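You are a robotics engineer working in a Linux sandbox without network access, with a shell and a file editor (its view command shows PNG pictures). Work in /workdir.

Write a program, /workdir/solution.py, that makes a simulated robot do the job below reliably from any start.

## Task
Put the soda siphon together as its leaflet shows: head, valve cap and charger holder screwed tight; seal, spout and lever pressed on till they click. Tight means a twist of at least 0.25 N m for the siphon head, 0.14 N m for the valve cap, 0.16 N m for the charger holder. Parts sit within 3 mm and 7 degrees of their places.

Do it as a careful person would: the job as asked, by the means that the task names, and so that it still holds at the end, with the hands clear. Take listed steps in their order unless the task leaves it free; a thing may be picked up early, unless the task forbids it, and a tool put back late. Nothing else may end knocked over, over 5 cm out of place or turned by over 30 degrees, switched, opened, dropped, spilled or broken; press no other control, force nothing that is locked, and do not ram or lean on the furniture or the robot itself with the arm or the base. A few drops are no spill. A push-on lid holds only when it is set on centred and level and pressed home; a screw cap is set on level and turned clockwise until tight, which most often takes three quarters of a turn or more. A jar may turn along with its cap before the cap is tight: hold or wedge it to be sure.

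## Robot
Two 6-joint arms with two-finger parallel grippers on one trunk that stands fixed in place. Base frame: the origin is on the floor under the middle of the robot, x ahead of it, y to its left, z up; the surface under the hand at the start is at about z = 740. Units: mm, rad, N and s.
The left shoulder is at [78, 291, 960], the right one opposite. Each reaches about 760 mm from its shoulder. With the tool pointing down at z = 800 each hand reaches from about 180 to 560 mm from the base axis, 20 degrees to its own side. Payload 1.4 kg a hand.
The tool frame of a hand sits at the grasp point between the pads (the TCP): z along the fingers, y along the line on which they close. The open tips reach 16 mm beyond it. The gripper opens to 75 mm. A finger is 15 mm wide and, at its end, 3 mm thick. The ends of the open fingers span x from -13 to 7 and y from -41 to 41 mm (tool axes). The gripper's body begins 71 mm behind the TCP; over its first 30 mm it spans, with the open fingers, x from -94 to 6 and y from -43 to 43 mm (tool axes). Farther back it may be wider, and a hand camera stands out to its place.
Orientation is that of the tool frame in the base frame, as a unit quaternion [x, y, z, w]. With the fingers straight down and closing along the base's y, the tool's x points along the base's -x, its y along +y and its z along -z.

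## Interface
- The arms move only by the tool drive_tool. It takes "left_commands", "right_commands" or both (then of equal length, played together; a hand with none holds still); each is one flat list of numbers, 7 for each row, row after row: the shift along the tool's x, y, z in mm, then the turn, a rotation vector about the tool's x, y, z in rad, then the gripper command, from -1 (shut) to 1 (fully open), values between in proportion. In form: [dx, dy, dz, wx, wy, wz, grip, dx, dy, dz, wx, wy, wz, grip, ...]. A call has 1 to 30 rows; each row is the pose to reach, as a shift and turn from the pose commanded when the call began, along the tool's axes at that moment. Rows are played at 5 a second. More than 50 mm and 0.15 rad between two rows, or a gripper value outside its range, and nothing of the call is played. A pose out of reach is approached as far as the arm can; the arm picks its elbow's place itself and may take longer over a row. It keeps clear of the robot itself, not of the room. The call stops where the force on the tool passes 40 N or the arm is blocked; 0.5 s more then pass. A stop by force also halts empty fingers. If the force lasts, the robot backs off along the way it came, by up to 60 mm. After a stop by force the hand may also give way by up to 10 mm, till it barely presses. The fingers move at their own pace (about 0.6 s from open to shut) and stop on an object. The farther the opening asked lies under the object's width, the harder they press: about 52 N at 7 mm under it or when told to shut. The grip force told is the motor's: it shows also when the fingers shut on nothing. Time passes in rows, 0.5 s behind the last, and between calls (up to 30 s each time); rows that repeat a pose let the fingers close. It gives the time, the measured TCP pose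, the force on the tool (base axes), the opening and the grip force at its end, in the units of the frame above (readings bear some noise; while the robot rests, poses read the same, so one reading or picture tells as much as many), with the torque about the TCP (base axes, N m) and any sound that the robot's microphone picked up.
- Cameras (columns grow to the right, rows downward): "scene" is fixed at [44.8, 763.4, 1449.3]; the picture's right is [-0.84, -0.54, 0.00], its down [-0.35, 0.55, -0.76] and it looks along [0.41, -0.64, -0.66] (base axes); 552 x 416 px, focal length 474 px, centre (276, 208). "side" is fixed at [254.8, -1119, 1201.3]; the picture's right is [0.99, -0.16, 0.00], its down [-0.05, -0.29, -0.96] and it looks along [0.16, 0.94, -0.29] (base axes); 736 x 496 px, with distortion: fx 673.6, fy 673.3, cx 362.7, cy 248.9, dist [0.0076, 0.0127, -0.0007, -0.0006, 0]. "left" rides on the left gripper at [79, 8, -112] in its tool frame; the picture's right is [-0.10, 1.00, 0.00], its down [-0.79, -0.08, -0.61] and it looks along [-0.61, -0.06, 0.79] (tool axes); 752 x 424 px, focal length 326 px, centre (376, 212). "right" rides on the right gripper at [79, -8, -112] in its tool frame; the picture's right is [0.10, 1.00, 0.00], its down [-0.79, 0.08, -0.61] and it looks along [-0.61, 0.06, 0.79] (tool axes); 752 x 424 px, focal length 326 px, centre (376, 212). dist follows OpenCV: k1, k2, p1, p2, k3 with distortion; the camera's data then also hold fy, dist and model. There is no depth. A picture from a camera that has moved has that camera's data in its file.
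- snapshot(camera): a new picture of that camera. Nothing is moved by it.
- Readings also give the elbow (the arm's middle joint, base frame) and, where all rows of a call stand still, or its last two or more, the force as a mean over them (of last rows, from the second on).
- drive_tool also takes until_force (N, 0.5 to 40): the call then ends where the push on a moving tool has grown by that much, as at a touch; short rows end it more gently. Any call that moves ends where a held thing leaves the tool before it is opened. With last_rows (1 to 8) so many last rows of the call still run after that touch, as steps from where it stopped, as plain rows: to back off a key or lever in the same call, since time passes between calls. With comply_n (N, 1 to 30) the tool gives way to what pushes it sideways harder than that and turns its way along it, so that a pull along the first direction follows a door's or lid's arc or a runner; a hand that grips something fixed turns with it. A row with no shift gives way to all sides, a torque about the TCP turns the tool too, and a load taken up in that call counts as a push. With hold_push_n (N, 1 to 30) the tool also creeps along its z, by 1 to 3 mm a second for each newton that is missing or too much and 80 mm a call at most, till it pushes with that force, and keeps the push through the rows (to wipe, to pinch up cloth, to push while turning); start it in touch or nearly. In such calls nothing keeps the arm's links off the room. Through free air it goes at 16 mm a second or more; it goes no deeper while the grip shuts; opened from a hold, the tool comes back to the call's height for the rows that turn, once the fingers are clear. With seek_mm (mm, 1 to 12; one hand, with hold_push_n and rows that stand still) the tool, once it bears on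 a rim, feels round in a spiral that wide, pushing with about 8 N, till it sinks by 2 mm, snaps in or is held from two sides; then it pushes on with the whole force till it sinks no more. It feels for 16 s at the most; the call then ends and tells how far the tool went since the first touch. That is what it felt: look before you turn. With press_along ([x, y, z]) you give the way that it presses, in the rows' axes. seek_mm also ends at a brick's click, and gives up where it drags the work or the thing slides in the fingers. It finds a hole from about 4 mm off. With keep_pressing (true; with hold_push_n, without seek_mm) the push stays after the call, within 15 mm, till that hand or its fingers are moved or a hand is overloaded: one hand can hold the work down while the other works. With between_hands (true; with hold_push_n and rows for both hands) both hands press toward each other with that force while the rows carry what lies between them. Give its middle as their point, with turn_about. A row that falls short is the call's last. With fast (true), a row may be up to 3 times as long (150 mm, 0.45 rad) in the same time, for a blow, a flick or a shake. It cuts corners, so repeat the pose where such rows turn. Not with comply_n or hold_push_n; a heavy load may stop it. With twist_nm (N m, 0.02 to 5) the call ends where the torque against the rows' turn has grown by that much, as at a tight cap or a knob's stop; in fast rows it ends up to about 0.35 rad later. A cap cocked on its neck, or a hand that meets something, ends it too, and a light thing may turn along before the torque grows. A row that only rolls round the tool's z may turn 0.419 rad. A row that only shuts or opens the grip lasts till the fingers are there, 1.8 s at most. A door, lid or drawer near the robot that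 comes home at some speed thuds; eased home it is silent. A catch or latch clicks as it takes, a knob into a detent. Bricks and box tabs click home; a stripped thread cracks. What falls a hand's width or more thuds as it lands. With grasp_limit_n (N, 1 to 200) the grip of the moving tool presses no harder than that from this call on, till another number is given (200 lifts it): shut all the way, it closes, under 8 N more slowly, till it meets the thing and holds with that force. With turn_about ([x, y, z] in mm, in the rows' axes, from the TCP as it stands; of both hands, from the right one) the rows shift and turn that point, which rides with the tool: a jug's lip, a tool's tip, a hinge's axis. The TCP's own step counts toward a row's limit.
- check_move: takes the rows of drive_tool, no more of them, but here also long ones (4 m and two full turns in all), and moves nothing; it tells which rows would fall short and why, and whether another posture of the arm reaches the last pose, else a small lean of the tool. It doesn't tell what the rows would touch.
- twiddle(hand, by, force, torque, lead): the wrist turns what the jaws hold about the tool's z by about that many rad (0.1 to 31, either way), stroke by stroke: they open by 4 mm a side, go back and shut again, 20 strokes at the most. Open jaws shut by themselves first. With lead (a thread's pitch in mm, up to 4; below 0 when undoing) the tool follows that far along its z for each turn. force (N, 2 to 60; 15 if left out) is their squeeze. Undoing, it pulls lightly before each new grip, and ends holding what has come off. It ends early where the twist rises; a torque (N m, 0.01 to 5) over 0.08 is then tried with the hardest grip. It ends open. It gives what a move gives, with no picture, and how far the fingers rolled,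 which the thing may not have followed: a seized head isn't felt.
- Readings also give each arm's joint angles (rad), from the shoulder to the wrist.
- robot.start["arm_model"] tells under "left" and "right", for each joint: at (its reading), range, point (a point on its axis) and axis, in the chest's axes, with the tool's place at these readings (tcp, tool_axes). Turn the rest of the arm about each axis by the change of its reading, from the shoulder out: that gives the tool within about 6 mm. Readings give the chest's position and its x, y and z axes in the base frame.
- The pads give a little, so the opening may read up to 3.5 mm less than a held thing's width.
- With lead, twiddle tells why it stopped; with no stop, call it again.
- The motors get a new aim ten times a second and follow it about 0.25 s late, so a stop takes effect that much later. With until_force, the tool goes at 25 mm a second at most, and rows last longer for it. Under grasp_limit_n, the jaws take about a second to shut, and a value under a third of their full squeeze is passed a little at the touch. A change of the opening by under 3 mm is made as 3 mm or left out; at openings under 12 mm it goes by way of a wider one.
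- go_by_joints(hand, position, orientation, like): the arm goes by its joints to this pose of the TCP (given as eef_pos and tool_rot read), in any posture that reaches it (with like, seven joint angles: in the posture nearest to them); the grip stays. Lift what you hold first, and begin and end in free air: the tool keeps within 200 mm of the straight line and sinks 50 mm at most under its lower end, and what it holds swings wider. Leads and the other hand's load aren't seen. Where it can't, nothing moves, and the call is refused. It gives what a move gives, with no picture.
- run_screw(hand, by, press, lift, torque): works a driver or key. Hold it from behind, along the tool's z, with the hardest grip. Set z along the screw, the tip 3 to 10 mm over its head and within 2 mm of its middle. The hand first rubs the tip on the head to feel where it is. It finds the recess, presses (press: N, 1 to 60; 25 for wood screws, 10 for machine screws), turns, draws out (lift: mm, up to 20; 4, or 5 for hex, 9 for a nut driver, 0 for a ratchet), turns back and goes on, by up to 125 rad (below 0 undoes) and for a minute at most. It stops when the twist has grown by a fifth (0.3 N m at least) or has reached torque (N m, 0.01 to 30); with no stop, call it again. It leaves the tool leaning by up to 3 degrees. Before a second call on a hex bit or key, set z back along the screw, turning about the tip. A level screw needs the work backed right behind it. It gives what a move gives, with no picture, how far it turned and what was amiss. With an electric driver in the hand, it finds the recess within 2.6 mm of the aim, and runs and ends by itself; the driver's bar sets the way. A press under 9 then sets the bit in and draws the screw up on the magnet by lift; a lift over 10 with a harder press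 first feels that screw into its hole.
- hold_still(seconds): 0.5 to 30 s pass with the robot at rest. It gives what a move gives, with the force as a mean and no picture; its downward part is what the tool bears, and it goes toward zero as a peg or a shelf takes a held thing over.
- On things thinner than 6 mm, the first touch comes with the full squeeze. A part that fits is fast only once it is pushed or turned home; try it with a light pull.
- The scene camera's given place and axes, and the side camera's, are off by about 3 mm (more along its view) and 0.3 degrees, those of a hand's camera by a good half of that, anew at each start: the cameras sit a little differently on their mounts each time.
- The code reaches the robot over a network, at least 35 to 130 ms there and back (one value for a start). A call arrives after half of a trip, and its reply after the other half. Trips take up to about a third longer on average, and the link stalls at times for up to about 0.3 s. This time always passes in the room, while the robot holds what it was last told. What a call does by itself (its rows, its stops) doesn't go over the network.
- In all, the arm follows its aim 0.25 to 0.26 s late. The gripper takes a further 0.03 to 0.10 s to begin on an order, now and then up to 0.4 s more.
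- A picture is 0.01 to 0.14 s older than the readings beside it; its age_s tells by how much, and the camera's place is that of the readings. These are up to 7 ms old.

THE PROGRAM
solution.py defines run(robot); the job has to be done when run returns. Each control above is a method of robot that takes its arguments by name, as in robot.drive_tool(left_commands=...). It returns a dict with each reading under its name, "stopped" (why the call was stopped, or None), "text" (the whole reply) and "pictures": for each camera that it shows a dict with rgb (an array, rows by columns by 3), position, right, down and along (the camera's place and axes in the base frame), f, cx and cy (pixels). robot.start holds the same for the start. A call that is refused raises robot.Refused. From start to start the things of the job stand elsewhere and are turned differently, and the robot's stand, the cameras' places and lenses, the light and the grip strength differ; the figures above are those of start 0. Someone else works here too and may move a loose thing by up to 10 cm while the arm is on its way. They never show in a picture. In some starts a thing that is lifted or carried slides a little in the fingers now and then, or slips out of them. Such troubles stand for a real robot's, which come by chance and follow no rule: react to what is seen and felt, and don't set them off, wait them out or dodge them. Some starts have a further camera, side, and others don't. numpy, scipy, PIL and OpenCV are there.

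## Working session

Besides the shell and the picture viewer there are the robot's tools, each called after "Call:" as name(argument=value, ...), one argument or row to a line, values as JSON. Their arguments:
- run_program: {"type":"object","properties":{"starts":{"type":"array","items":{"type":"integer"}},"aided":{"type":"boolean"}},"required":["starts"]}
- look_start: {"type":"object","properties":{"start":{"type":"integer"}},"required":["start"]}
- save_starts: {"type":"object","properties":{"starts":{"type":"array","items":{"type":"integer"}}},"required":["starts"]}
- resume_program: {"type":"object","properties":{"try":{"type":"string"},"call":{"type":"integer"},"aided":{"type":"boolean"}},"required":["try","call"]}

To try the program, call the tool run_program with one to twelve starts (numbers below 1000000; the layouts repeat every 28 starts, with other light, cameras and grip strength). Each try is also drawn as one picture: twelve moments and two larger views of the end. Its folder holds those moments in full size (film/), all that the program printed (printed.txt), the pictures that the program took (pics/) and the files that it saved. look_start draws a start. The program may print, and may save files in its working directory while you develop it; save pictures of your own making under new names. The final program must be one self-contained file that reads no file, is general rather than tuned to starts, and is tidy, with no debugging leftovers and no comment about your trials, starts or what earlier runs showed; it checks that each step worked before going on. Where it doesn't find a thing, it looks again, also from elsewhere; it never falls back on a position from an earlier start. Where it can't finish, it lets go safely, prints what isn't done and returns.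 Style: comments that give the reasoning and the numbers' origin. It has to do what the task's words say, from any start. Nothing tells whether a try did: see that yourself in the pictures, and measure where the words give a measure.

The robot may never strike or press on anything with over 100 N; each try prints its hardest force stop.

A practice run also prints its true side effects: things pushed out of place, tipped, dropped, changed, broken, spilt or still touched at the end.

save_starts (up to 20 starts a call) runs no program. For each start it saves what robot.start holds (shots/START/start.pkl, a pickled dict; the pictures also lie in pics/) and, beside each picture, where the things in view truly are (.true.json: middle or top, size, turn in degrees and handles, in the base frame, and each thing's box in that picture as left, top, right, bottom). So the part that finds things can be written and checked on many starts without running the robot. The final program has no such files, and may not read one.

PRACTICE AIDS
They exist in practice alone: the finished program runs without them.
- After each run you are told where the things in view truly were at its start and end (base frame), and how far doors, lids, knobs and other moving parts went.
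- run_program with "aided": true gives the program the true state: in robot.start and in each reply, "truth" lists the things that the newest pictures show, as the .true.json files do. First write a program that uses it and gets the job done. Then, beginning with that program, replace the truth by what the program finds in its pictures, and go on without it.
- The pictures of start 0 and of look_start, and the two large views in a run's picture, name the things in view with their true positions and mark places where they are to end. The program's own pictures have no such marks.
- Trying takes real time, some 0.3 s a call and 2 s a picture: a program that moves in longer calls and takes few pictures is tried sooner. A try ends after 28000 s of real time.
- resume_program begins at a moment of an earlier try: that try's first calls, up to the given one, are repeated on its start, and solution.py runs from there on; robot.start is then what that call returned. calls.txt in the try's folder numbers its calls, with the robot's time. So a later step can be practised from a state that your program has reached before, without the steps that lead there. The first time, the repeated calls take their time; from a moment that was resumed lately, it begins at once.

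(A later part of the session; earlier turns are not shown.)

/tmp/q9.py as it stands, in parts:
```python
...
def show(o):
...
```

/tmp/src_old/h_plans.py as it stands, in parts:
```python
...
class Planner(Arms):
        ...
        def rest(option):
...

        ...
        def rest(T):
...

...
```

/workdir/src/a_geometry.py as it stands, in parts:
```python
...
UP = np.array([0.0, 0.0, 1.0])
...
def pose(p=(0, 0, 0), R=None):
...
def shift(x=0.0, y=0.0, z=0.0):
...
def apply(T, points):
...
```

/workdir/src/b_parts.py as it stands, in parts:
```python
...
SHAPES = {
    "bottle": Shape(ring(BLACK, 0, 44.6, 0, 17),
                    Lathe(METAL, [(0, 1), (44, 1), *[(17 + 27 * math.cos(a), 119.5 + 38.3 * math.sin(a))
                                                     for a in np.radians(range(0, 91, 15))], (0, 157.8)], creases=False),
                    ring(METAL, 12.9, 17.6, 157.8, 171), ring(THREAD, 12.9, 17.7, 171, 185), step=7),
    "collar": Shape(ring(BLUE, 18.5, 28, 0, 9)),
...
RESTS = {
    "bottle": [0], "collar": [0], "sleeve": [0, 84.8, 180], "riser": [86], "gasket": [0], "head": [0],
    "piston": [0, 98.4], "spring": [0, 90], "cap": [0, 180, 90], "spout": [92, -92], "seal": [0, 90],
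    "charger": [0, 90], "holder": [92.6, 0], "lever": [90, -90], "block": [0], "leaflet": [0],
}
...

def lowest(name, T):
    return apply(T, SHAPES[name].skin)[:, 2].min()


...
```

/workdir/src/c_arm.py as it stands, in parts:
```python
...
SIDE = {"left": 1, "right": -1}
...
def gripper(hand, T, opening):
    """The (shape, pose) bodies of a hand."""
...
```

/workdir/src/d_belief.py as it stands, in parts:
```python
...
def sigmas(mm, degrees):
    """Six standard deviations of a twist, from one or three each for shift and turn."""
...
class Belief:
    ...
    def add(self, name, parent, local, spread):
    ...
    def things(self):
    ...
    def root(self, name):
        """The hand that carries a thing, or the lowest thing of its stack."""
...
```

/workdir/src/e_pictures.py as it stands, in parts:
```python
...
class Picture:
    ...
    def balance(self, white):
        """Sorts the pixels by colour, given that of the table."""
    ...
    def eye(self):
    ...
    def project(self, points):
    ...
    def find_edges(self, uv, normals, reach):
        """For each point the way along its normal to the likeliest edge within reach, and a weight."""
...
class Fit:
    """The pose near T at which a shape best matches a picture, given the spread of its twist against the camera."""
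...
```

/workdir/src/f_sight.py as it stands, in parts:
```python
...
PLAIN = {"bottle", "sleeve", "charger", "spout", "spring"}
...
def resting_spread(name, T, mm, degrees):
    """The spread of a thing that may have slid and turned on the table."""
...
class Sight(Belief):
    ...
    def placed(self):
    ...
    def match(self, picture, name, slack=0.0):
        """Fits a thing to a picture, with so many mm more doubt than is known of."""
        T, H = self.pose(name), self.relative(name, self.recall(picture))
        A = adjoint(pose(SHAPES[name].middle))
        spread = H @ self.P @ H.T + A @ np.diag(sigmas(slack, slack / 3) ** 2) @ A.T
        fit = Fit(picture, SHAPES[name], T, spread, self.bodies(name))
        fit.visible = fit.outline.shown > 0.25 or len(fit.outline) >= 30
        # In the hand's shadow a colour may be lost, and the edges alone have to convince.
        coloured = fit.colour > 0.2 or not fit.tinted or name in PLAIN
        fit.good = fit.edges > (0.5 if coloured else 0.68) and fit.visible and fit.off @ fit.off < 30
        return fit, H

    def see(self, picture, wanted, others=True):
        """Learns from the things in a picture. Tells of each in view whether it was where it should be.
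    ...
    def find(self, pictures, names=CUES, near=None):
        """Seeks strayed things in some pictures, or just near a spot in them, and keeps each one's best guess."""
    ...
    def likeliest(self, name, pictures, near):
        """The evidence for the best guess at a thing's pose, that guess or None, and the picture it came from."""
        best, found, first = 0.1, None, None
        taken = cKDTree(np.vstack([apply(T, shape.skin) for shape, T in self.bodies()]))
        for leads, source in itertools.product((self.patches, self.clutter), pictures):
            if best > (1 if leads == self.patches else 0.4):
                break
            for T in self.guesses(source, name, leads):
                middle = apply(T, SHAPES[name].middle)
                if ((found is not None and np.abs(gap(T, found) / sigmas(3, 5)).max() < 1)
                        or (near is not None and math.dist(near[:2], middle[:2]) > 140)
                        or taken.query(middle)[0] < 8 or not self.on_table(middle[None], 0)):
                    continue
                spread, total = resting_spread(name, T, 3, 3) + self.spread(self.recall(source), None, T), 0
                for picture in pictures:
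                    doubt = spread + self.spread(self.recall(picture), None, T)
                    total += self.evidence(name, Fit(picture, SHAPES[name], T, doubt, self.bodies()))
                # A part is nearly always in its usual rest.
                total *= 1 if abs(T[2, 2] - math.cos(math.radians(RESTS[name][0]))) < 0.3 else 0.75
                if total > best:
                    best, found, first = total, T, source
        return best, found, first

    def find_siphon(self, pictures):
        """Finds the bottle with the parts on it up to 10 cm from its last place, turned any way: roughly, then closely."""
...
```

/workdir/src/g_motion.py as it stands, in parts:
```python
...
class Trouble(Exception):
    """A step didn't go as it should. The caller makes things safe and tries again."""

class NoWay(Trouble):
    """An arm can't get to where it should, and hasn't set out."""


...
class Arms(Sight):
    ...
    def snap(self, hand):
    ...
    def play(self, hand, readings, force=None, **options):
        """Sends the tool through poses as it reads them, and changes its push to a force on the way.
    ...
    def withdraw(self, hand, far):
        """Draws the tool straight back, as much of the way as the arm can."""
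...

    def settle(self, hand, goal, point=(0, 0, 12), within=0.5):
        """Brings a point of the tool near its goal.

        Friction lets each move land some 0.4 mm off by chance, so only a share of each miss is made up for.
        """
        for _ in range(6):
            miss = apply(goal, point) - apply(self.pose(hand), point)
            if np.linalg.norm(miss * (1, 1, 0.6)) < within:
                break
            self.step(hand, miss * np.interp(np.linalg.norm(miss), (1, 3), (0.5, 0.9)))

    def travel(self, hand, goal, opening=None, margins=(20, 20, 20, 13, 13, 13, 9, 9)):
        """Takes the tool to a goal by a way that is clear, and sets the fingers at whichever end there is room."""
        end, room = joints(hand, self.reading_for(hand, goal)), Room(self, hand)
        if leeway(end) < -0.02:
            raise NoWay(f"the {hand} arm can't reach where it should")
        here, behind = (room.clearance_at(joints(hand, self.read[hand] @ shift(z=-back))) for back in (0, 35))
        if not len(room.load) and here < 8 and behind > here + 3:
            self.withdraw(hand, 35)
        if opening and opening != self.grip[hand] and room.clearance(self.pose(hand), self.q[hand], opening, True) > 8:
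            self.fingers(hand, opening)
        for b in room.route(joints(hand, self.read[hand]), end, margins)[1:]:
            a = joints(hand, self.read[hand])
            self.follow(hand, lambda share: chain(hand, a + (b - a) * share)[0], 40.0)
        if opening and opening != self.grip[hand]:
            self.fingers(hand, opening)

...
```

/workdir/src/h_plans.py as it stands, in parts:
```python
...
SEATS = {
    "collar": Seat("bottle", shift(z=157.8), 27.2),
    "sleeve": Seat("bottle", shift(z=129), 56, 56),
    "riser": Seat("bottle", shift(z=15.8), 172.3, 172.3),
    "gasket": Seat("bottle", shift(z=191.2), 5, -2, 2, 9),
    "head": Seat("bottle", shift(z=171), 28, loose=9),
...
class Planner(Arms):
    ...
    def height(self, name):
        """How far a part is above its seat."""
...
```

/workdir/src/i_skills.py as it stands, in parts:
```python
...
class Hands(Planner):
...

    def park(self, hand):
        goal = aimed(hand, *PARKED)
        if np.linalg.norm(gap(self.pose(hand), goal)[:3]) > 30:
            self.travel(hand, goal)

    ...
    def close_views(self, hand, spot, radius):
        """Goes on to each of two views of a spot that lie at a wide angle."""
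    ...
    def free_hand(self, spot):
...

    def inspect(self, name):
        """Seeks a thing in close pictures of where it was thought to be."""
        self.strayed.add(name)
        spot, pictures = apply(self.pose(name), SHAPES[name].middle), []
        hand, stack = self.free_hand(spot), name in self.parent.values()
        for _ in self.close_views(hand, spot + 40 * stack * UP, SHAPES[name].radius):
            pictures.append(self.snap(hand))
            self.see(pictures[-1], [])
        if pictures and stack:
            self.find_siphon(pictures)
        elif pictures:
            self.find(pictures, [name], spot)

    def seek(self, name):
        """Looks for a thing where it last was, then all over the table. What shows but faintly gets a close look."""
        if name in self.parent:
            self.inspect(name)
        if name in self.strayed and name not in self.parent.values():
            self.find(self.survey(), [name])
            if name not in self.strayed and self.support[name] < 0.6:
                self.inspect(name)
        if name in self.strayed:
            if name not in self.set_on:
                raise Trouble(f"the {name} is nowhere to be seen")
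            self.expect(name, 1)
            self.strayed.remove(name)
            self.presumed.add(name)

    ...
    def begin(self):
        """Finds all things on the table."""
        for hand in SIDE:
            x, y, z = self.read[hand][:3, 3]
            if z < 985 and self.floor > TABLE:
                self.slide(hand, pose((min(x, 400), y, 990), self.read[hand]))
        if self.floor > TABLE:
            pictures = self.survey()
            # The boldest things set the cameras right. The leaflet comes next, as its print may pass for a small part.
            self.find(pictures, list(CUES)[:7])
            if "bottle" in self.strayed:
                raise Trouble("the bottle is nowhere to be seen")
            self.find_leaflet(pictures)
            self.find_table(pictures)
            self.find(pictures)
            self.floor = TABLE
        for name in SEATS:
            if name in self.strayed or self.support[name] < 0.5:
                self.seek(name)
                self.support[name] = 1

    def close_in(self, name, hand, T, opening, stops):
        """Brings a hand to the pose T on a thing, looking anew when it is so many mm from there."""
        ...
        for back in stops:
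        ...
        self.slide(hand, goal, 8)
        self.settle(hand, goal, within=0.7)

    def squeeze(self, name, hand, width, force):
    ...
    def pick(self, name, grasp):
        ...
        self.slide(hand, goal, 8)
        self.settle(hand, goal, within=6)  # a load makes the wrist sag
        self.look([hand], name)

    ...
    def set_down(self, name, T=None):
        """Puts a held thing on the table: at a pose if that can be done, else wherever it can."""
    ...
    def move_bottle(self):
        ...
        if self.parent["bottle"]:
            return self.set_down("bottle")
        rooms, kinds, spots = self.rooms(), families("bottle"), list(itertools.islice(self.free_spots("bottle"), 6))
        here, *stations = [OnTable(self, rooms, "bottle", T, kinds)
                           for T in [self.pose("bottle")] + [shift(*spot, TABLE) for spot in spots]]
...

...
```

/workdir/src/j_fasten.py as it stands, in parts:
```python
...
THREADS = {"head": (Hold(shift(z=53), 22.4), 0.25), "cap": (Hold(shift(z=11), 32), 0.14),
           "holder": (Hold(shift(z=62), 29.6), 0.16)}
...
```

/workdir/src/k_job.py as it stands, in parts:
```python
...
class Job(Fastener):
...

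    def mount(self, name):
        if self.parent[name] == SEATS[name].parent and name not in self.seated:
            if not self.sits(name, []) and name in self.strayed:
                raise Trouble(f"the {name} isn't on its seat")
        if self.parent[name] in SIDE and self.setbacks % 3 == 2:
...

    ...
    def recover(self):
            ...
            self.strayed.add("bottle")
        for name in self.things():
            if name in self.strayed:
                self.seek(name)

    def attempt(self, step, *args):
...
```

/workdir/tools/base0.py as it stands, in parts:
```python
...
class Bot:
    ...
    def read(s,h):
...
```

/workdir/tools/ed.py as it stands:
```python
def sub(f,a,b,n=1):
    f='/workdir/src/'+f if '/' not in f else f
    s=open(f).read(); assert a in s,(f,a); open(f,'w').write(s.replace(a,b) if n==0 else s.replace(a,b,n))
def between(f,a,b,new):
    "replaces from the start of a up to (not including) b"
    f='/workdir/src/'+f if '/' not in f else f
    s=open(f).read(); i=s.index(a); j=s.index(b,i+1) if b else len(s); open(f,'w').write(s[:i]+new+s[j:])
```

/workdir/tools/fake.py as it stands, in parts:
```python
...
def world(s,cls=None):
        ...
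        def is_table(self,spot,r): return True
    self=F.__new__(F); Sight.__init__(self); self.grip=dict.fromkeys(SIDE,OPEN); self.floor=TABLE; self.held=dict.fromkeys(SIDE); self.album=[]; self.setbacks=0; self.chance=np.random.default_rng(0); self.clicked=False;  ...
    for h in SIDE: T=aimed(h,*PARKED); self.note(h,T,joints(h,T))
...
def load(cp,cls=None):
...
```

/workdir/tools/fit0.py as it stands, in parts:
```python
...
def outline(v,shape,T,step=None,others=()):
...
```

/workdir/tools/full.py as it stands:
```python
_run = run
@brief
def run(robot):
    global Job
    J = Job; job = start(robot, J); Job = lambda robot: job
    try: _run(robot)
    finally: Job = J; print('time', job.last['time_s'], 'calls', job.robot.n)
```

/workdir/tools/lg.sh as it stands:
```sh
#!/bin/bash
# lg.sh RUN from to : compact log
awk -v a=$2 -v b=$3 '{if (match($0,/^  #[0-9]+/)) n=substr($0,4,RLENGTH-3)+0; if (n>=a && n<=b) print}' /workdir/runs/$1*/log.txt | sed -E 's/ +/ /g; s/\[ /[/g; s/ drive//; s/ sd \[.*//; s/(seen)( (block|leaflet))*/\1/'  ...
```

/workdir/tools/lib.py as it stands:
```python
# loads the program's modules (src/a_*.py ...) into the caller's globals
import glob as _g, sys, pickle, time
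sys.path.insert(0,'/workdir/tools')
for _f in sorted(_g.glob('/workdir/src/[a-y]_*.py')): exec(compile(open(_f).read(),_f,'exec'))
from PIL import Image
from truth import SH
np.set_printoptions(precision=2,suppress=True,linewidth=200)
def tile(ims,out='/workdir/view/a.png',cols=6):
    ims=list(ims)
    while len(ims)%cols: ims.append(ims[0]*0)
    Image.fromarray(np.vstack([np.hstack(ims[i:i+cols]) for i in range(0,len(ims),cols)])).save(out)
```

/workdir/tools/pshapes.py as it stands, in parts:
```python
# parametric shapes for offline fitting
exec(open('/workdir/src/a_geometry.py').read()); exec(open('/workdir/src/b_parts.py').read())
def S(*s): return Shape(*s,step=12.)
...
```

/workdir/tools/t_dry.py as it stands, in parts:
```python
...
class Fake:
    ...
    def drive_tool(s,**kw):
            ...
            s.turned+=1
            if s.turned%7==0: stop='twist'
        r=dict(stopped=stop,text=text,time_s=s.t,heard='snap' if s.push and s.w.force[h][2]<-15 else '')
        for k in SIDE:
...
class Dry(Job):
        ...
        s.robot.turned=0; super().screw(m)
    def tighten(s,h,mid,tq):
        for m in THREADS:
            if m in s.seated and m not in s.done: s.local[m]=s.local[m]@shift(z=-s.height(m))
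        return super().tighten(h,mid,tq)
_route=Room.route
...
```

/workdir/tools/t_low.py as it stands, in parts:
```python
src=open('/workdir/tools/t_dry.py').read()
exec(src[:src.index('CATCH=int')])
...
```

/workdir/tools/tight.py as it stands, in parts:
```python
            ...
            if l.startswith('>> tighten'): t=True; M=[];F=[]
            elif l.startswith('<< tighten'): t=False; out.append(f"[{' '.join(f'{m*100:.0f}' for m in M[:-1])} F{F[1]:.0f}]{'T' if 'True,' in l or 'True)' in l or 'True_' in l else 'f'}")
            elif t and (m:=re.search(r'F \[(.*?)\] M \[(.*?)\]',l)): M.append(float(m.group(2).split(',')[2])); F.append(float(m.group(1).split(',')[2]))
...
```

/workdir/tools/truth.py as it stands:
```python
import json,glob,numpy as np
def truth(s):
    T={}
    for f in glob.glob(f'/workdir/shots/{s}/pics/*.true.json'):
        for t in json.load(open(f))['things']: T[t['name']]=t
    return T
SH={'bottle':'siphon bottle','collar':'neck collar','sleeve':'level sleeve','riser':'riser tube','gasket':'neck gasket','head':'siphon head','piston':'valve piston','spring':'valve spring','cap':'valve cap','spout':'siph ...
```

```bash
cd /workdir; tools/lg.sh 049_start2971 41 50 200; echo; tools/lg.sh 049_start2967 110 119 200; echo; tools/lg.sh 049_start2971 832 843 200; echo; tools/lg.sh 048_start2947 911 920 200
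```

```text
 #41 look l seen hol BOTTLE 
 #42 125.4 l n5 [0.1 -0.91 19.29 0. 0. -0.01 0.31] -> [603.7, 200.2, 924.8] F [-6.9, 1.4, -2.1] M [0.04, 0.01, -0.01] w 48.9 0.1 
 #43 126.4 l n2 [0.15 0.37 0.45 0. 0. 0. 0.31] -> [606.2, 199.9, 925.0] F [-7.3, 1.5, -1.0] M [0.01, -0.03, -0.04] w 48.9 0.1 
 #44 127.4 l n2 [2.06 0.22 -0.23 0. 0. 0. 0.31] -> [602.0, 200.9, 919.8] F [8.8, -1.0, 1.1] M [-0.01, 0.06, -0.02] w 48.9 0.1 
 #45 128.6 l n3 [-3.44 0.22 -2.13 0. 0. 0. 0.31] -> [606.3, 200.4, 928.0] F [-7.8, 1.3, -1.4] M [-0.01, -0.06, -0.04] w 48.9 0.0 
 #46 129.8 l n3 [3.71 -0. 2.05 0. 0. 0. 0.31] -> [602.1, 201.2, 919.7] F [8.0, -1.6, 1.4] M [0.02, 0.04, -0.02] w 48.9 0.0 
 #47 130.9 l n3 [-3.52 -0.01 -2.2 0. 0. 0. 0.31] -> [606.6, 200.5, 927.9] F [-8.5, 1.1, -1.5] M [0.02, -0.03, -0.04] w 48.9 0.1 
 #48 132.1 l n3 [3.9 -0.1 1.86 0. 0. 0. 0.31] -> [601.7, 201.4, 919.9] F [8.2, -1.4, 1.3] M [0.02, 0.05, -0.02] w 48.9 0.2 
 #49 133.5 l n3 [0. 0. 0. 0. 0. 0. -1.] {'grasp_limit_n': 200} -> [601.9, 202.1, 920.2] F [5.2, -0.3, -0.2] M [-0.04, 0.02, -0.04] w 35.4 49.5 
 #50 135.3 l n6 [-13.02 -1.12 -21.23 -0. -0. 0. -1. ] -> [595.3, 203.4, 940.8] F [-8.6, 0.6, -7.7] M [-0.03, -0.09, -0.02] w 35.1 50.3 

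 #110 look l seen gas sea cap lev pis SLEEVE 
 #111 224.4 l n5 [-1.28 -1.12 18.49 -0.01 0. -0.03 0.3 ] -> [566.4, -11.7, 809.3] F [-6.3, 4.5, 0.4] M [-0.03, -0.05, -0.04] w 49.0 0.1 
 #112 225.6 l n3 [2.98 2.19 -0.58 0. 0. 0. 0.3 ] -> [561.1, -6.2, 802.8] F [7.4, -5.1, -0.5] M [0.02, 0.07, -0.04] w 49.0 0.1 
 #113 226.8 l n3 [-5.59 -0.45 -2.06 0. 0. 0. 0.3 ] -> [567.9, -10.5, 813.0] F [-7.4, 5.3, -0.3] M [-0.05, -0.04, 0.01] w 49.0 0.0 
 #114 228.0 l n3 [5.36 0.9 1.91 0. 0. 0. 0.3 ] -> [562.6, -6.3, 803.2] F [7.0, -5.2, -0.4] M [0.03, 0.04, -0.03] w 49.0 0.0 
 #115 229.2 l n3 [-4.38 -0.84 -2.41 0. 0. 0. 0.3 ] -> [566.6, -8.8, 811.1] F [-4.5, 1.9, 0.1] M [-0.04, -0.04, -0.02] w 49.0 0.1 
 #116 230.3 l n3 [2.97 -0.03 1.41 0. 0. 0. 0.3 ] -> [562.3, -7.0, 804.9] F [7.0, -3.8, -0.9] M [0.04, 0.03, -0.04] w 49.0 0.0 
 #117 231.5 l n3 [-3.59 -0.06 -1.15 0. 0. 0. 0.3 ] -> [566.7, -9.6, 811.9] F [-5.5, 4.1, 0.7] M [-0.05, -0.03, -0.02] w 49.0 0.1 
 #118 233.0 l n3 [0. 0. 0. 0. 0. 0. -1.] {'grasp_limit_n': 200} -> [566.7, -9.8, 812.2] F [7.6, -4.0, 4.5] M [0.04, 0.12, -0.02] w 34.1 52.7 
 #119 234.8 l n6 [-12.97 -0.64 -21.3 0. -0. -0. -1. ] -> [566.5, -8.8, 833.9] F [6.2, -4.8, 0.3] M [0.0, 0.01, 0.01] w 34.1 53.2 

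 #832 1509.1 l n4 [1.42 0.81 26.26 0. -0. 0.01 -0.12] -> [304.2, 186.1, 780.4] F [-0.5, -0.9, 1.4] M [0.02, 0.03, 0.02] w 33.0 0.2 
 #833 look l seen SEAL 
 #834 1511.1 l n5 [1.58 0.3 19.08 0. 0. 0. -0.12] -> [300.9, 192.2, 763.9] F [-0.4, -0.4, 3.9] M [-0.05, 0.03, 0.03] w 33.0 0.1 
 #835 1512.3 l n3 [-2.57 -0.31 1.59 0. 0. 0. -0.12] -> [300.7, 191.5, 763.5] F [-1.2, 1.7, 6.8] M [-0.11, 0.01, 0.04] w 33.0 0.1 
 #836 1513.3 l n2 [-2.14 0.13 1.27 0. 0. 0. -0.12] -> [299.7, 193.4, 763.0] F [-1.1, 2.5, 7.5] M [-0.14, 0.03, -0.01] w 33.0 0.0 
 #837 1514.5 l n3 [-4.11 -0.13 0.58 0. 0. 0. -0.12] -> [300.0, 193.0, 762.7] F [-1.8, 2.6, 9.7] M [-0.22, 0.09, 0.01] w 32.7 0.0 
 #838 1515.7 l n3 [-3.66 -0.2 0.42 0. 0. 0. -0.12] -> [300.2, 191.7, 762.9] F [-1.3, 4.7, 9.7] M [-0.15, 0.15, -0.03] w 32.7 0.0 
 #839 1516.7 l n2 [-2.76 0.25 0.83 0. 0. 0. -0.12] -> [301.0, 190.3, 762.6] F [-1.5, 3.9, 11.1] M [-0.18, 0.13, -0.03] w 32.7 0.2 
 #840 1517.6 l n2 [-1.01 0.28 0.66 0. 0. 0. -0.12] -> [301.3, 190.3, 762.6] F [-2.3, 3.1, 10.5] M [-0.12, 0.15, -0.04] w 32.7 0.1 
 #841 1520.0 l n3 [0. 0. 0. 0. 0. 0. -1.] {'grasp_limit_n': 4} -> [309.5, 179.9, 755.7] F [-0.3, 0.0, 4.5] M [-0.01, -0.09, -0.03] w 0.9 2.1 ['heard: thud']
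!! pick the seal isn't where it was
!! mount the seal isn't where it was
>> back_off
 #842 1521.4 l n3 [0. 0. 0. 0. 0. 0. -0.79] -> [310.5, 179.6, 755.5] F [-2.6, 1.2, 4.0] M [-0.05, -0.05, -0.01] w 7.5 0.1 
 #843 1523.0 l n5 [-1.28 -0.28 -45.19 -0. -0. -0. -0.79] -> [316.6, 171.8, 796.7] F [0.8, 0.0, -2.0] M [0.04, -0.02, -0.05] w 7.5 0.1 
>> recover
>> seek seal
>> inspect seal

 #911 look l seen SEAL lev 
 #912 1606.4 l n5 [0.15 -1.24 17.21 0. -0. -0.01 -0.12] -> [514.8, 16.5, 773.0] F [-6.4, 4.6, 0.5] M [0.05, -0.05, -0.02] w 32.8 0.0 
 #913 1607.5 l n2 [-0.36 -0.04 0.52 0. 0. 0. -0.12] -> [515.5, 15.1, 772.4] F [-7.7, 5.4, 0.6] M [-0.01, -0.04, -0.05] w 32.8 0.0 
 #914 1608.4 l n2 [0.26 -0.27 -0.06 0. 0. 0. -0.12] -> [513.3, 17.0, 768.8] F [6.6, -3.0, -1.9] M [0.06, 0.01, 0.01] w 32.8 0.0 
 #915 1609.6 l n3 [-2.22 1.35 -2.35 0. 0. 0. -0.12] -> [516.6, 14.4, 774.6] F [-8.5, 5.3, 0.1] M [0.01, -0.05, -0.02] w 32.8 0.0 
 #916 1610.6 l n2 [1.73 -1.48 1.45 0. 0. 0. -0.12] -> [512.5, 17.1, 768.9] F [8.5, -4.2, -1.2] M [0.0, -0.01, 0.0] w 32.8 0.1 
 #917 1611.8 l n3 [-2.45 2.06 -2.04 0. 0. 0. -0.12] -> [517.0, 14.0, 775.5] F [-6.9, 5.0, -0.6] M [0.01, -0.04, 0.01] w 32.8 0.0 
 #918 1613.0 l n3 [2.43 -1.89 2.07 0. 0. 0. -0.12] -> [512.4, 16.9, 769.3] F [7.9, -5.0, -1.0] M [0.05, 0.0, 0.0] w 32.8 0.1 
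 #919 1615.1 l n3 [0. 0. 0. 0. 0. 0. -1.] {'grasp_limit_n': 4} -> [514.9, 14.9, 773.0] F [-6.4, 4.0, 1.6] M [-0.03, -0.02, -0.03] w 17.4 3.6 
 #920 1616.9 l n6 [-6.51 1.24 -24.4 -0. -0. 0. -1. ] -> [514.3, 15.7, 795.4] F [-1.8, 0.7, -1.5] M [0.01, -0.04, -0.02] w 17.4 3.2 
```

```bash
cd /workdir; cp solution.py /tmp/sol_049.py; cat > solution.py <<'E'
import numpy as np
from scipy.spatial.transform import Rotation
np.set_printoptions(precision=1,suppress=True,linewidth=200)
def run(robot):
    r=robot.start; g=r['left_gripper_width']/37.5-1
    R=Rotation.from_quat(r['left_tool_rot']).as_matrix(); rng=np.random.default_rng(0)
    def go(pts):
        rows=[float(v) for p in pts for v in (*p,0,0,0,g)]
        q=robot.drive_tool(left_commands=rows); return R.T@np.array(q['left_eef_pos']),np.array(q['left_ft_force'])
    p0,_=go([(0,0,-8*k) for k in (1,2,3,4,5,5)])
    for back in (0,4,8):
        cmd=np.zeros(3); out=[]
        for i in range(8):
            c=rng.uniform(-2.5,2.5,3) if i<7 else np.zeros(3); d=c-cmd; cmd=c
            pts=[d/2,d,d] if back==0 else [d/2-(0,0,back/2),d-(0,0,back),d-(0,0,back),d-(0,0,back/2),d,d]
            p,F=go(pts); out.append(p-p0-cmd)
        out=np.array(out); print(back,'sd',out.std(axis=0)); print(out.T)
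E
```

```text
(no output)
```

Call:
resume_program(
  try="049_start2971",
  call=42,
)

```text
start 2971: the program ran to its end; ended at 165 s after 25 calls; force stops 0; side effects: none; picture: runs/050_start2971/film.png
truly, at the start (base frame, mm): siphon bottle middle [605.0, 203.0, 832.0], turned 122.0 degrees; neck collar middle [450.0, 470.0, 744.0], turned 38.0 degrees; level sleeve middle [373.0, 455.0, 769.0], turned 174.0 degrees; riser tube middle [426.0, 222.0, 750.0], turned -44.0 degrees; neck gasket middle [667.0, 449.0, 743.0], turned 153.0 degrees; valve piston middle [700.0, 101.0, 758.0], turned -125.0 degrees; valve spring middle [317.0, 50.0, 746.0], turned 180.0 degrees; gas charger middle [317.0, 111.0, 772.0], turned 67.0 degrees; siphon head middle [472.0, 85.0, 771.0], turned 66.0 degrees; valve cap middle [506.0, -65.0, 747.0], turned 46.0 degrees; inlet seal middle [306.0, 194.0, 745.0], turned 24.0 degrees; charger holder middle [663.0, -96.0, 756.0], turned 49.0 degrees; siphon spout middle [375.0, 5.0, 747.0], turned -75.0 degrees; siphon lever middle [418.0, -119.0, 749.0], turned 104.0 degrees
truly, at the end (base frame, mm): siphon bottle middle [605.0, 203.0, 832.0], turned 122.0 degrees; neck collar middle [450.0, 470.0, 744.0], turned 38.0 degrees; level sleeve middle [373.0, 455.0, 769.0], turned 174.0 degrees; riser tube middle [426.0, 222.0, 750.0], turned -44.0 degrees; neck gasket middle [667.0, 449.0, 743.0], turned 153.0 degrees; valve piston middle [700.0, 101.0, 758.0], turned -125.0 degrees; valve spring middle [317.0, 50.0, 746.0], turned 180.0 degrees; gas charger middle [317.0, 111.0, 772.0], turned 67.0 degrees; siphon head middle [472.0, 85.0, 771.0], turned 66.0 degrees; valve cap middle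 [506.0, -65.0, 747.0], turned 46.0 degrees; inlet seal middle [306.0, 194.0, 745.0], turned 24.0 degrees; charger holder middle [663.0, -96.0, 756.0], turned 49.0 degrees; siphon spout middle [375.0, 5.0, 747.0], turned -75.0 degrees; siphon lever middle [418.0, -119.0, 749.0], turned 104.0 degrees; draining block middle [576.0, 390.0, 759.0], turned -90.0 degrees; leaflet middle [841.0, 211.0, 873.0], turned -96.0 degrees
0 sd [1.1 0.2 1.2]
[[ 1.1 -0.7  2.2  2.2  1.2 -0.8  1.6  1.9]
 [-0.3 -0.3 -0.3 -0.4  0.  -0.6  0.2 -0. ]
 [ 0.2 -2.7 -0.1 -0.4 -2.7 -2.4  0.2 -1.1]]
4 sd [0.4 0.3 0.3]
[[ 0.8  1.6  1.4  0.6  0.8  0.5  0.7  1.5]
 [-0.6  0.2 -0.5  0.3 -0.2 -0.4  0.1  0.3]
 [-2.8 -2.3 -2.9 -2.6 -2.9 -3.2 -2.3 -2.2]]
8 sd [0.4 0.4 0.4]
[[ 1.3  0.8  2.1  1.1  1.7  1.   1.7  1.6]
 [ 0.1 -0.1 -0.8 -0.6  0.4 -0.2  0.1 -0.6]
 [-3.  -3.6 -2.8 -3.1 -2.4 -3.5 -3.4 -2.8]]
```

```bash
cd /workdir; export OPENBLAS_NUM_THREADS=1; python - <<'E'
exec(open('tools/ed.py').read())
between('g_motion.py','    def settle(self','    def travel(self','''    def settle(self, hand, goal, within):
        """Brings the fingertips near their goal, unless something holds them back; tells how far off they stay.

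        A joint that reverses makes the tool land up to 5 mm off. So each correction is made on a short way back,
        and the tool always arrives from the same side, which leaves some 0.4 mm to chance.
        """
        for tries in range(5):
            miss = apply(goal, (0, 0, 12)) - apply(self.pose(hand), (0, 0, 12))
            if np.linalg.norm(miss * (1, 1, 0.6)) < within or tries == 4 or (tries > 1 and np.linalg.norm(miss) > 3):
                return np.linalg.norm(miss)
            self.play(hand, [pose(0.8 * miss) @ self.read[hand] @ shift(z=-back) for back in (5, 5, 2.5, 0, 0)])

''')
sub('g_motion.py','''class NoWay(Trouble):''','''class Lost(Trouble):
    """A thing can't be found."""


class NoWay(Trouble):''')
sub('i_skills.py','''        self.settle(hand, goal, within=0.7)
''','''        if self.settle(hand, goal, 0.8) > 3 + self.setbacks:
            self.withdraw(hand, 18)
            self.strayed.add(self.root(name))
            raise Trouble(f"something is in the way at the {name}")
''')
sub('i_skills.py','''        self.settle(hand, goal, within=6)''','''        self.settle(hand, goal, 6)''')
between('i_skills.py','    def inspect(self','    def seek(self','''    def inspect(self, name):
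        """Seeks a thing in close pictures of where it was thought to be. Its neighbours may have strayed with it."""
        self.strayed.add(name)
        spot, pictures, seen = apply(self.pose(name), SHAPES[name].middle), [], []
        hand, stack = self.free_hand(spot), name in self.parent.values()
        near = [other for other in self.placed() if other in SEATS and not self.parent[other]
                and math.dist(spot, apply(self.pose(other), SHAPES[other].middle)) < 150]
        for _ in self.close_views(hand, spot + 40 * stack * UP, SHAPES[name].radius):
            pictures.append(self.snap(hand))
            seen.append(self.see(pictures[-1], near))
        if pictures and stack:
            self.find_siphon(pictures)
        elif pictures:
            self.find(pictures, [name], spot)
        self.strayed.update(other for other in near if {each.get(other) for each in seen} - {None} == {False})

''')
sub('i_skills.py','''raise Trouble(f"the {name} is nowhere to be seen")''','''raise Lost(f"the {name} is nowhere to be seen")''')
sub('i_skills.py','''raise Trouble("the bottle is nowhere to be seen")''','''raise Lost("the bottle is nowhere to be seen")''')
sub('i_skills.py','''self.support[name] < 0.5:''','''self.support[name] < 0.5 or not usual(name, self.pose(name)):''')
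sub('f_sight.py','''                # A part is nearly always in its usual rest.
                total *= 1 if abs(T[2, 2] - math.cos(math.radians(RESTS[name][0]))) < 0.3 else 0.75
''','''                total *= 1 if usual(name, T) else 0.75
''')
sub('b_parts.py','''def lowest(name, T):''','''def usual(name, T):
    """Whether a thing rests the way it nearly always does."""
    return abs(T[2, 2] - math.cos(math.radians(RESTS[name][0]))) < 0.3


def lowest(name, T):''')
sub('k_job.py','''        for name in self.things():
            if name in self.strayed:
                self.seek(name)
''','''        sought = set()
        while name := next((name for name in self.things() if name in self.strayed - sought), None):
            sought.add(name)
            with contextlib.suppress(Lost):  # it may not be needed yet, and show again later
                self.seek(name)
''')
sub('k_job.py','''    def mount(self, name):
''','''    def mount(self, name):
        for needed in self.strayed & {name, "bottle"}:
            raise Lost(f"the {needed} has yet to be found")
''')
E
cat tools/t_seen.py; grep -n "Lost\|strayed" src/k_job.py
```

```text
# edge score, tolerant edge score and fill of a part in looks that wanted it: as believed, and moved aside (false place)
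exec(open('/workdir/tools/fake.py').read())
import glob,re
def pic(run,n):
    d=pickle.load(open(f'{run}/o{n:04d}.pkl','rb')); p=Picture(dict(rgb=np.array(Image.open(f'{run}/r{n:04d}.png').convert('RGB')),f=326.2,cx=376,cy=212),d[1]); p.balance(d[7]); return p,d
def fill(f):
    p=f.picture; lo,hi=f.outline.uv.min(0),f.outline.uv.max(0); uv=np.mgrid[int(lo[0]):int(hi[0]):2,int(lo[1]):int(hi[1]):2].reshape(2,-1).T
    if not len(uv): return 0
    d=f.shape.cast(f.T,p.eye,p.rays(uv))[0]; ins=d<cast(f.others,p.eye,p.rays(uv))[0]; u,v=uv[ins].T
    return 1-p.bare[v,u].mean()
name=sys.argv[1]; R=[]
for run in sorted(sum([glob.glob(f'/workdir/runs/{r}*') for r in sys.argv[2:]],[])):
    on=False
    for l in open(run+'/log.txt'):
        if l.startswith('>> '): on=l.startswith('>> pick '+name)
        if 'grasp_limit' in l: on=False
        if on and ' look ' in l:
            n=int(l.split()[0][1:]); p,d=pic(run,n); T=d[2][name]
            others=[(SHAPES[m],d[2][m]) for m in d[2] if m!=name]+[b for h in SIDE for b in gripper(h,*d[3][h])]
            out=[]
            for off in ((0,0),(12,5),(-6,-14),(0,45)):
                S=shift(*off,0)@T; f=Fit(p,SHAPES[name],S,resting_spread(name,S,2,2)+np.diag(sigmas(.7,.3)**2),others)
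                if len(f.outline)<8: out.append((np.nan,)*4); continue
                uv=p.project(apply(f.T,f.outline.points)); way,found=p.find_edges(uv,f.outline.normals,2.5)
                out.append((f.edges,np.average(found*(np.abs(way)<1.8),weights=f.outline.weight),fill(f),f.apart()))
            R.append(out); 
            if d[4].get(name) is False or out[0][0]<.58: print(run[-13:],n,d[4].get(name),*[np.round(o,2) for o in out])
R=np.array(R); print(name,len(R),'true pct 5/50',np.nanpercentile(R[:,0],(5,50),axis=0).round(2).tolist(),'false pct 50/95/100',np.nanpercentile(R[:,1:].reshape(-1,4),(50,95,100),axis=0).round(2).tolist())
38:        for needed in self.strayed & {name, "bottle"}:
39:            raise Lost(f"the {needed} has yet to be found")
41:            if not self.sits(name, []) and name in self.strayed:
81:        """Finds again what has strayed. Setbacks that go on may come from the siphon having been moved."""
83:            self.strayed.add("bottle")
85:        while name := next((name for name in self.things() if name in self.strayed - sought), None):
87:            with contextlib.suppress(Lost):  # it may not be needed yet, and show again later
```

```bash
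cd /workdir; export OPENBLAS_NUM_THREADS=1; python - <<'E'
exec(open('tools/ed.py').read())
sub('k_job.py','''        for needed in self.strayed & {name, "bottle"}:
            raise Lost(f"the {needed} has yet to be found")
''','''        self.need("bottle", name)
''')
sub('i_skills.py','''    def park(self, hand):''','''    def need(self, *names):
        if lost := self.strayed.intersection(names):
            raise Lost(f"the {lost.pop()} has yet to be found")

    def park(self, hand):''')
sub('i_skills.py','''            return self.set_down("bottle")
''','''            return self.set_down("bottle")
        self.need("bottle")
''')
E
python tools/t_seen.py spout 047 048 049 2>&1 | tail -32 | cut -c1-170
```

```text
047_start2924 844 False [0.49 0.67 0.93 0.65] [0.25 0.39 0.58 0.52] [0.25 0.33 0.43 0.45] [0.07 0.1  0.22 0.77]
047_start2924 886 True [0.57 0.72 0.93 0.67] [0.27 0.37 0.51 0.54] [0.29 0.4  0.58 0.53] [0.05 0.1  0.15 0.82]
047_start2924 888 True [0.51 0.69 0.94 0.6 ] [0.29 0.4  0.56 0.51] [0.26 0.39 0.76 0.52] [0.08 0.12 0.21 0.76]
047_start2933 871 True [0.57 0.75 0.93 0.67] [0.36 0.45 0.58 0.55] [0.3  0.42 0.52 0.51] [0.07 0.09 0.12 0.85]
047_start2933 874 True [0.57 0.67 0.95 0.72] [0.43 0.53 0.74 0.51] [0.33 0.42 0.56 0.47] [0.05 0.08 0.09 0.88]
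048_start2942 729 True [0.57 0.75 0.96 0.82] [0.35 0.44 0.5  0.6 ] [0.32 0.45 0.51 0.46] [0.06 0.09 0.13 0.9 ]
048_start2945 1072 True [0.56 0.69 0.97 0.61] [0.37 0.47 0.68 0.52] [0.21 0.3  0.43 0.57] [0.12 0.18 0.18 0.89]
048_start2945 1128 True [0.52 0.69 0.92 0.73] [0.25 0.38 0.51 0.55] [0.26 0.4  0.4  0.49] [0.03 0.03 0.01 0.96]
048_start2947 742 False [0.6  0.82 0.97 0.47] [0.36 0.45 0.67 0.47] [0.34 0.4  0.5  0.55] [0.04 0.07 0.06 0.89]
049_start2955 1243 True [0.53 0.7  0.91 0.59] [0.41 0.53 0.59 0.45] [0.21 0.27 0.37 0.61] [0.09 0.12 0.14 0.9 ]
049_start2965 743 False [0.44 0.65 0.93 0.83] [0.36 0.42 0.54 0.61] [0.16 0.26 0.33 0.62] [0.05 0.06 0.13 0.92]
049_start2965 752 True [0.51 0.66 0.94 0.77] [0.27 0.39 0.55 0.61] [0.21 0.33 0.43 0.59] [0.08 0.13 0.14 0.88]
049_start2965 755 False [0.51 0.77 0.96 0.76] [0.37 0.48 0.49 0.49] [0.17 0.24 0.38 0.63] [0.03 0.08 0.15 0.87]
049_start2965 770 True [0.52 0.79 0.95 0.51] [0.54 0.66 0.81 0.58] [0.32 0.45 0.62 0.46] [0.09 0.16 0.23 0.86]
049_start2965 785 False [0.45 0.63 0.95 0.79] [0.36 0.48 0.68 0.61] [0.19 0.26 0.35 0.61] [0.09 0.13 0.14 0.9 ]
049_start2965 837 False [0.5  0.63 0.94 0.74] [0.37 0.47 0.69 0.6 ] [0.23 0.32 0.41 0.54] [0.12 0.17 0.16 0.84]
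049_start2965 882 True [0.57 0.7  0.94 0.75] [0.37 0.49 0.64 0.63] [0.22 0.3  0.43 0.59] [0.05 0.07 0.12 0.94]
049_start2966 828 True [0.57 0.78 0.95 0.6 ] [0.4  0.49 0.61 0.5 ] [0.18 0.3  0.45 0.64] [0.06 0.09 0.12 0.91]
049_start2966 858 True [0.56 0.71 0.96 0.93] [0.31 0.4  0.43 0.45] [0.4  0.51 0.39 0.47] [0.04 0.07 0.06 0.91]
spout 88 true pct 5/50 [[0.51, 0.67, 0.92, 0.2], [0.66, 0.81, 0.96, 0.61]] false pct 50/95/100 [[0.27, 0.39, 0.52, 0.57], [0.48, 0.64, 0.92, 0.91], [0.58, 0.76, 1.0, 0.99
```

```bash
cd /workdir; export OPENBLAS_NUM_THREADS=1; cat > /tmp/t2.py <<'E'
exec(open('/workdir/tools/fake.py').read())
def pic(run,n):
    d=pickle.load(open(f'{run}/o{n:04d}.pkl','rb')); p=Picture(dict(rgb=np.array(Image.open(f'{run}/r{n:04d}.png').convert('RGB')),f=326.2,cx=376,cy=212),d[1]); p.balance(d[7]); return p,d
ims=[];name='spout'
for run,n in [('049_start2965',743),('049_start2965',785),('049_start2965',837),('047_start2924',844),('048_start2945',1128),('049_start2955',1243)]:
    p,d=pic('/workdir/runs/'+run,n); T=d[2][name]
    others=[(SHAPES[m],d[2][m]) for m in d[2] if m!=name]+[b for h in SIDE for b in gripper(h,*d[3][h])]
    f=Fit(p,SHAPES[name],T,resting_spread(name,T,2,2)+np.diag(sigmas(.7,.3)**2),others)
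    uv=p.project(apply(f.T,f.outline.points)); way,found=p.find_edges(uv,f.outline.normals,1.5)
    c=((uv.min(0)+uv.max(0))/2).astype(int)-70; k=3
    im=cv2.resize(cv2.warpAffine(p.rgb,np.c_[np.eye(2),-c].astype(float),(140,140)),None,fx=k,fy=k,interpolation=cv2.INTER_CUBIC)
    for u,w,fo in zip((uv-c)*k+1,way,found): cv2.circle(im,(int(u[0]*16),int(u[1]*16)),18,(0,255,0) if fo>.5 and abs(w)<.9 else (255,0,0) if fo>.5 else (0,0,255),-1,cv2.LINE_AA,4)
    ims.append(im); print(f.edges)
tile(ims,cols=3)
E
python /tmp/t2.py
```

```text
0.43866265207333
0.4543551362816888
0.495349085401921
0.493670959085158
0.5181892606498273
0.5325640147231079
```

View /workdir/view/a.png

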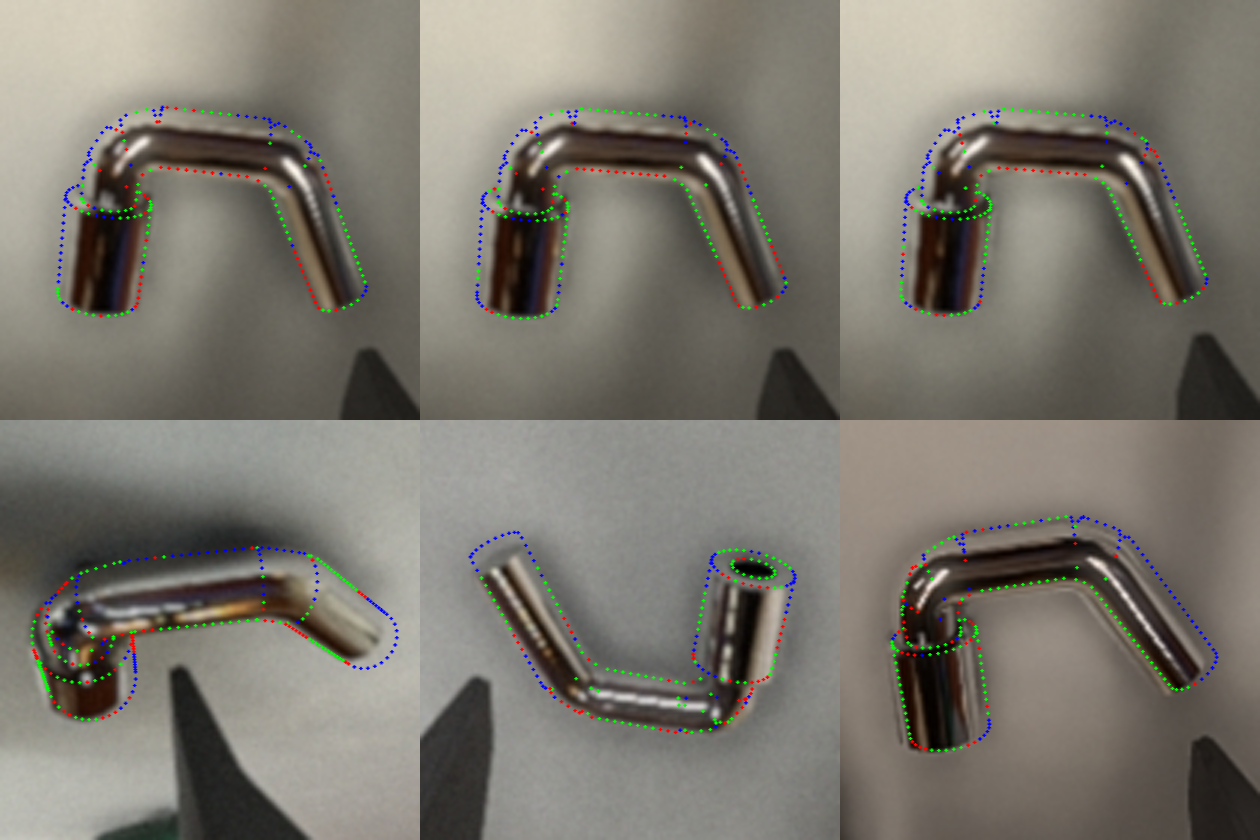

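```bash
cd /workdir; export OPENBLAS_NUM_THREADS=1; python - <<'E'
exec(open('tools/ed.py').read())
sub('f_sight.py','''        # In the hand's shadow a colour may be lost, and the edges alone have to convince.
        coloured = fit.colour > 0.2 or not fit.tinted or name in PLAIN
        fit.good = fit.edges > (0.5 if coloured else 0.68) and fit.visible and fit.off @ fit.off < 30
''','''        # In the hand's shadow a colour may be lost, and the edges alone have to convince.
        # The spout mirrors the table along its outline, so half of its edges may not show.
        coloured = fit.colour > 0.2 or not fit.tinted or name in PLAIN
        enough = 0.4 if name == "spout" else 0.5 if coloured else 0.68
        fit.good = fit.edges > enough and fit.visible and fit.off @ fit.off < 30
''')
s=open('tools/t_dry.py').read()
s=s.replace('''    def tighten(s,h,mid,tq):
        for m in THREADS:
            if m in s.seated and m not in s.done: s.local[m]=s.local[m]@shift(z=-s.height(m))
        return super().tighten(h,mid,tq)''','''    def tighten(s,h,mid,tq,d):
        m=[m for m in THREADS if m in s.seated and m not in s.done][0]; t,most=super().tighten(h,mid,tq+(s.wound[m]<1080),d); s.out.append(f'w{s.wound[m]:.0f}+{t:.0f}')
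        return t,most*(s.wound[m]>=1080)''')
s=s.replace("            if s.turned%7==0: stop='twist'\n","")
open('tools/t_dry.py','w').write(s)
s=open('tools/fake.py').read().replace("self.done=[];","self.done=[]; self.wound={};"); open('tools/fake.py','w').write(s)
s=open('tools/tight.py').read()
s=s.replace('''{'T' if 'True,' in l or 'True)' in l or 'True_' in l else 'f'}''','')
open('tools/tight.py','w').write(s)
E
python tools/build.py tools/full.py; (python tools/t_dry.py 0 049_start2955 > /tmp/d1.txt 2>&1 &) ; python tools/t_dry.py 1 049_start2971; sleep 20; cat /tmp/d1.txt
```

```text
049_start2971 bot l1.4/30 | low [24,20,20,26,45,52,52,52,39,24]>[350. 270.] | col l2.2/0 | sle l2.4/10 | ris l3.6/60 | gas l4.5/30 | hea l2.7/20 | w1040+28 | w1068+28 | w1096+0 | pis l3.2/50 | spr r7.6/100 | cap l2.6/30 | w1040+28 | w1068+28 | w1096+0 | spo l6.2/80 | sea l5.5/10 | cha l0.9/20 | hol r4.7/130 | hol r1.5/90 | w1039+12 | w1051+12 | w1063+12 | w1075+12 | w1087+-0 | turn30 | lev r2.1/90 cpu 103 robot 1873 calls 1279
049_start2955 bot l1.3/30 | low [24,20,20,20,20,20,20]>[400. 170.] | col l2.2/10 | sle l2.8/40 | ris l3.5/70 | gas l3.4/30 | hea r3.4/60 | w1040+28 | w1068+28 | w1096+0 | pis l2.6/20 | spr l4.2/40 | cap r3.0/50 | w1040+26 | w1066+26 | w1092+0 | spo l3.7/70 | sea l3.9/20 | cha l1.0/30 | hol l5.3/70 | w1040+14 | w1054+14 | w1068+14 | w1083+-0 | turn30 | lev l3.4/90 | lev r2.1/90 cpu 94 robot 1796 calls 1206
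```

```bash
cd /workdir; cp -r src /tmp/src_bak11
python tools/build.py tools/full.py; python -c "import ast;ast.parse(open('solution.py').read())"
```

```text
(no output)
```

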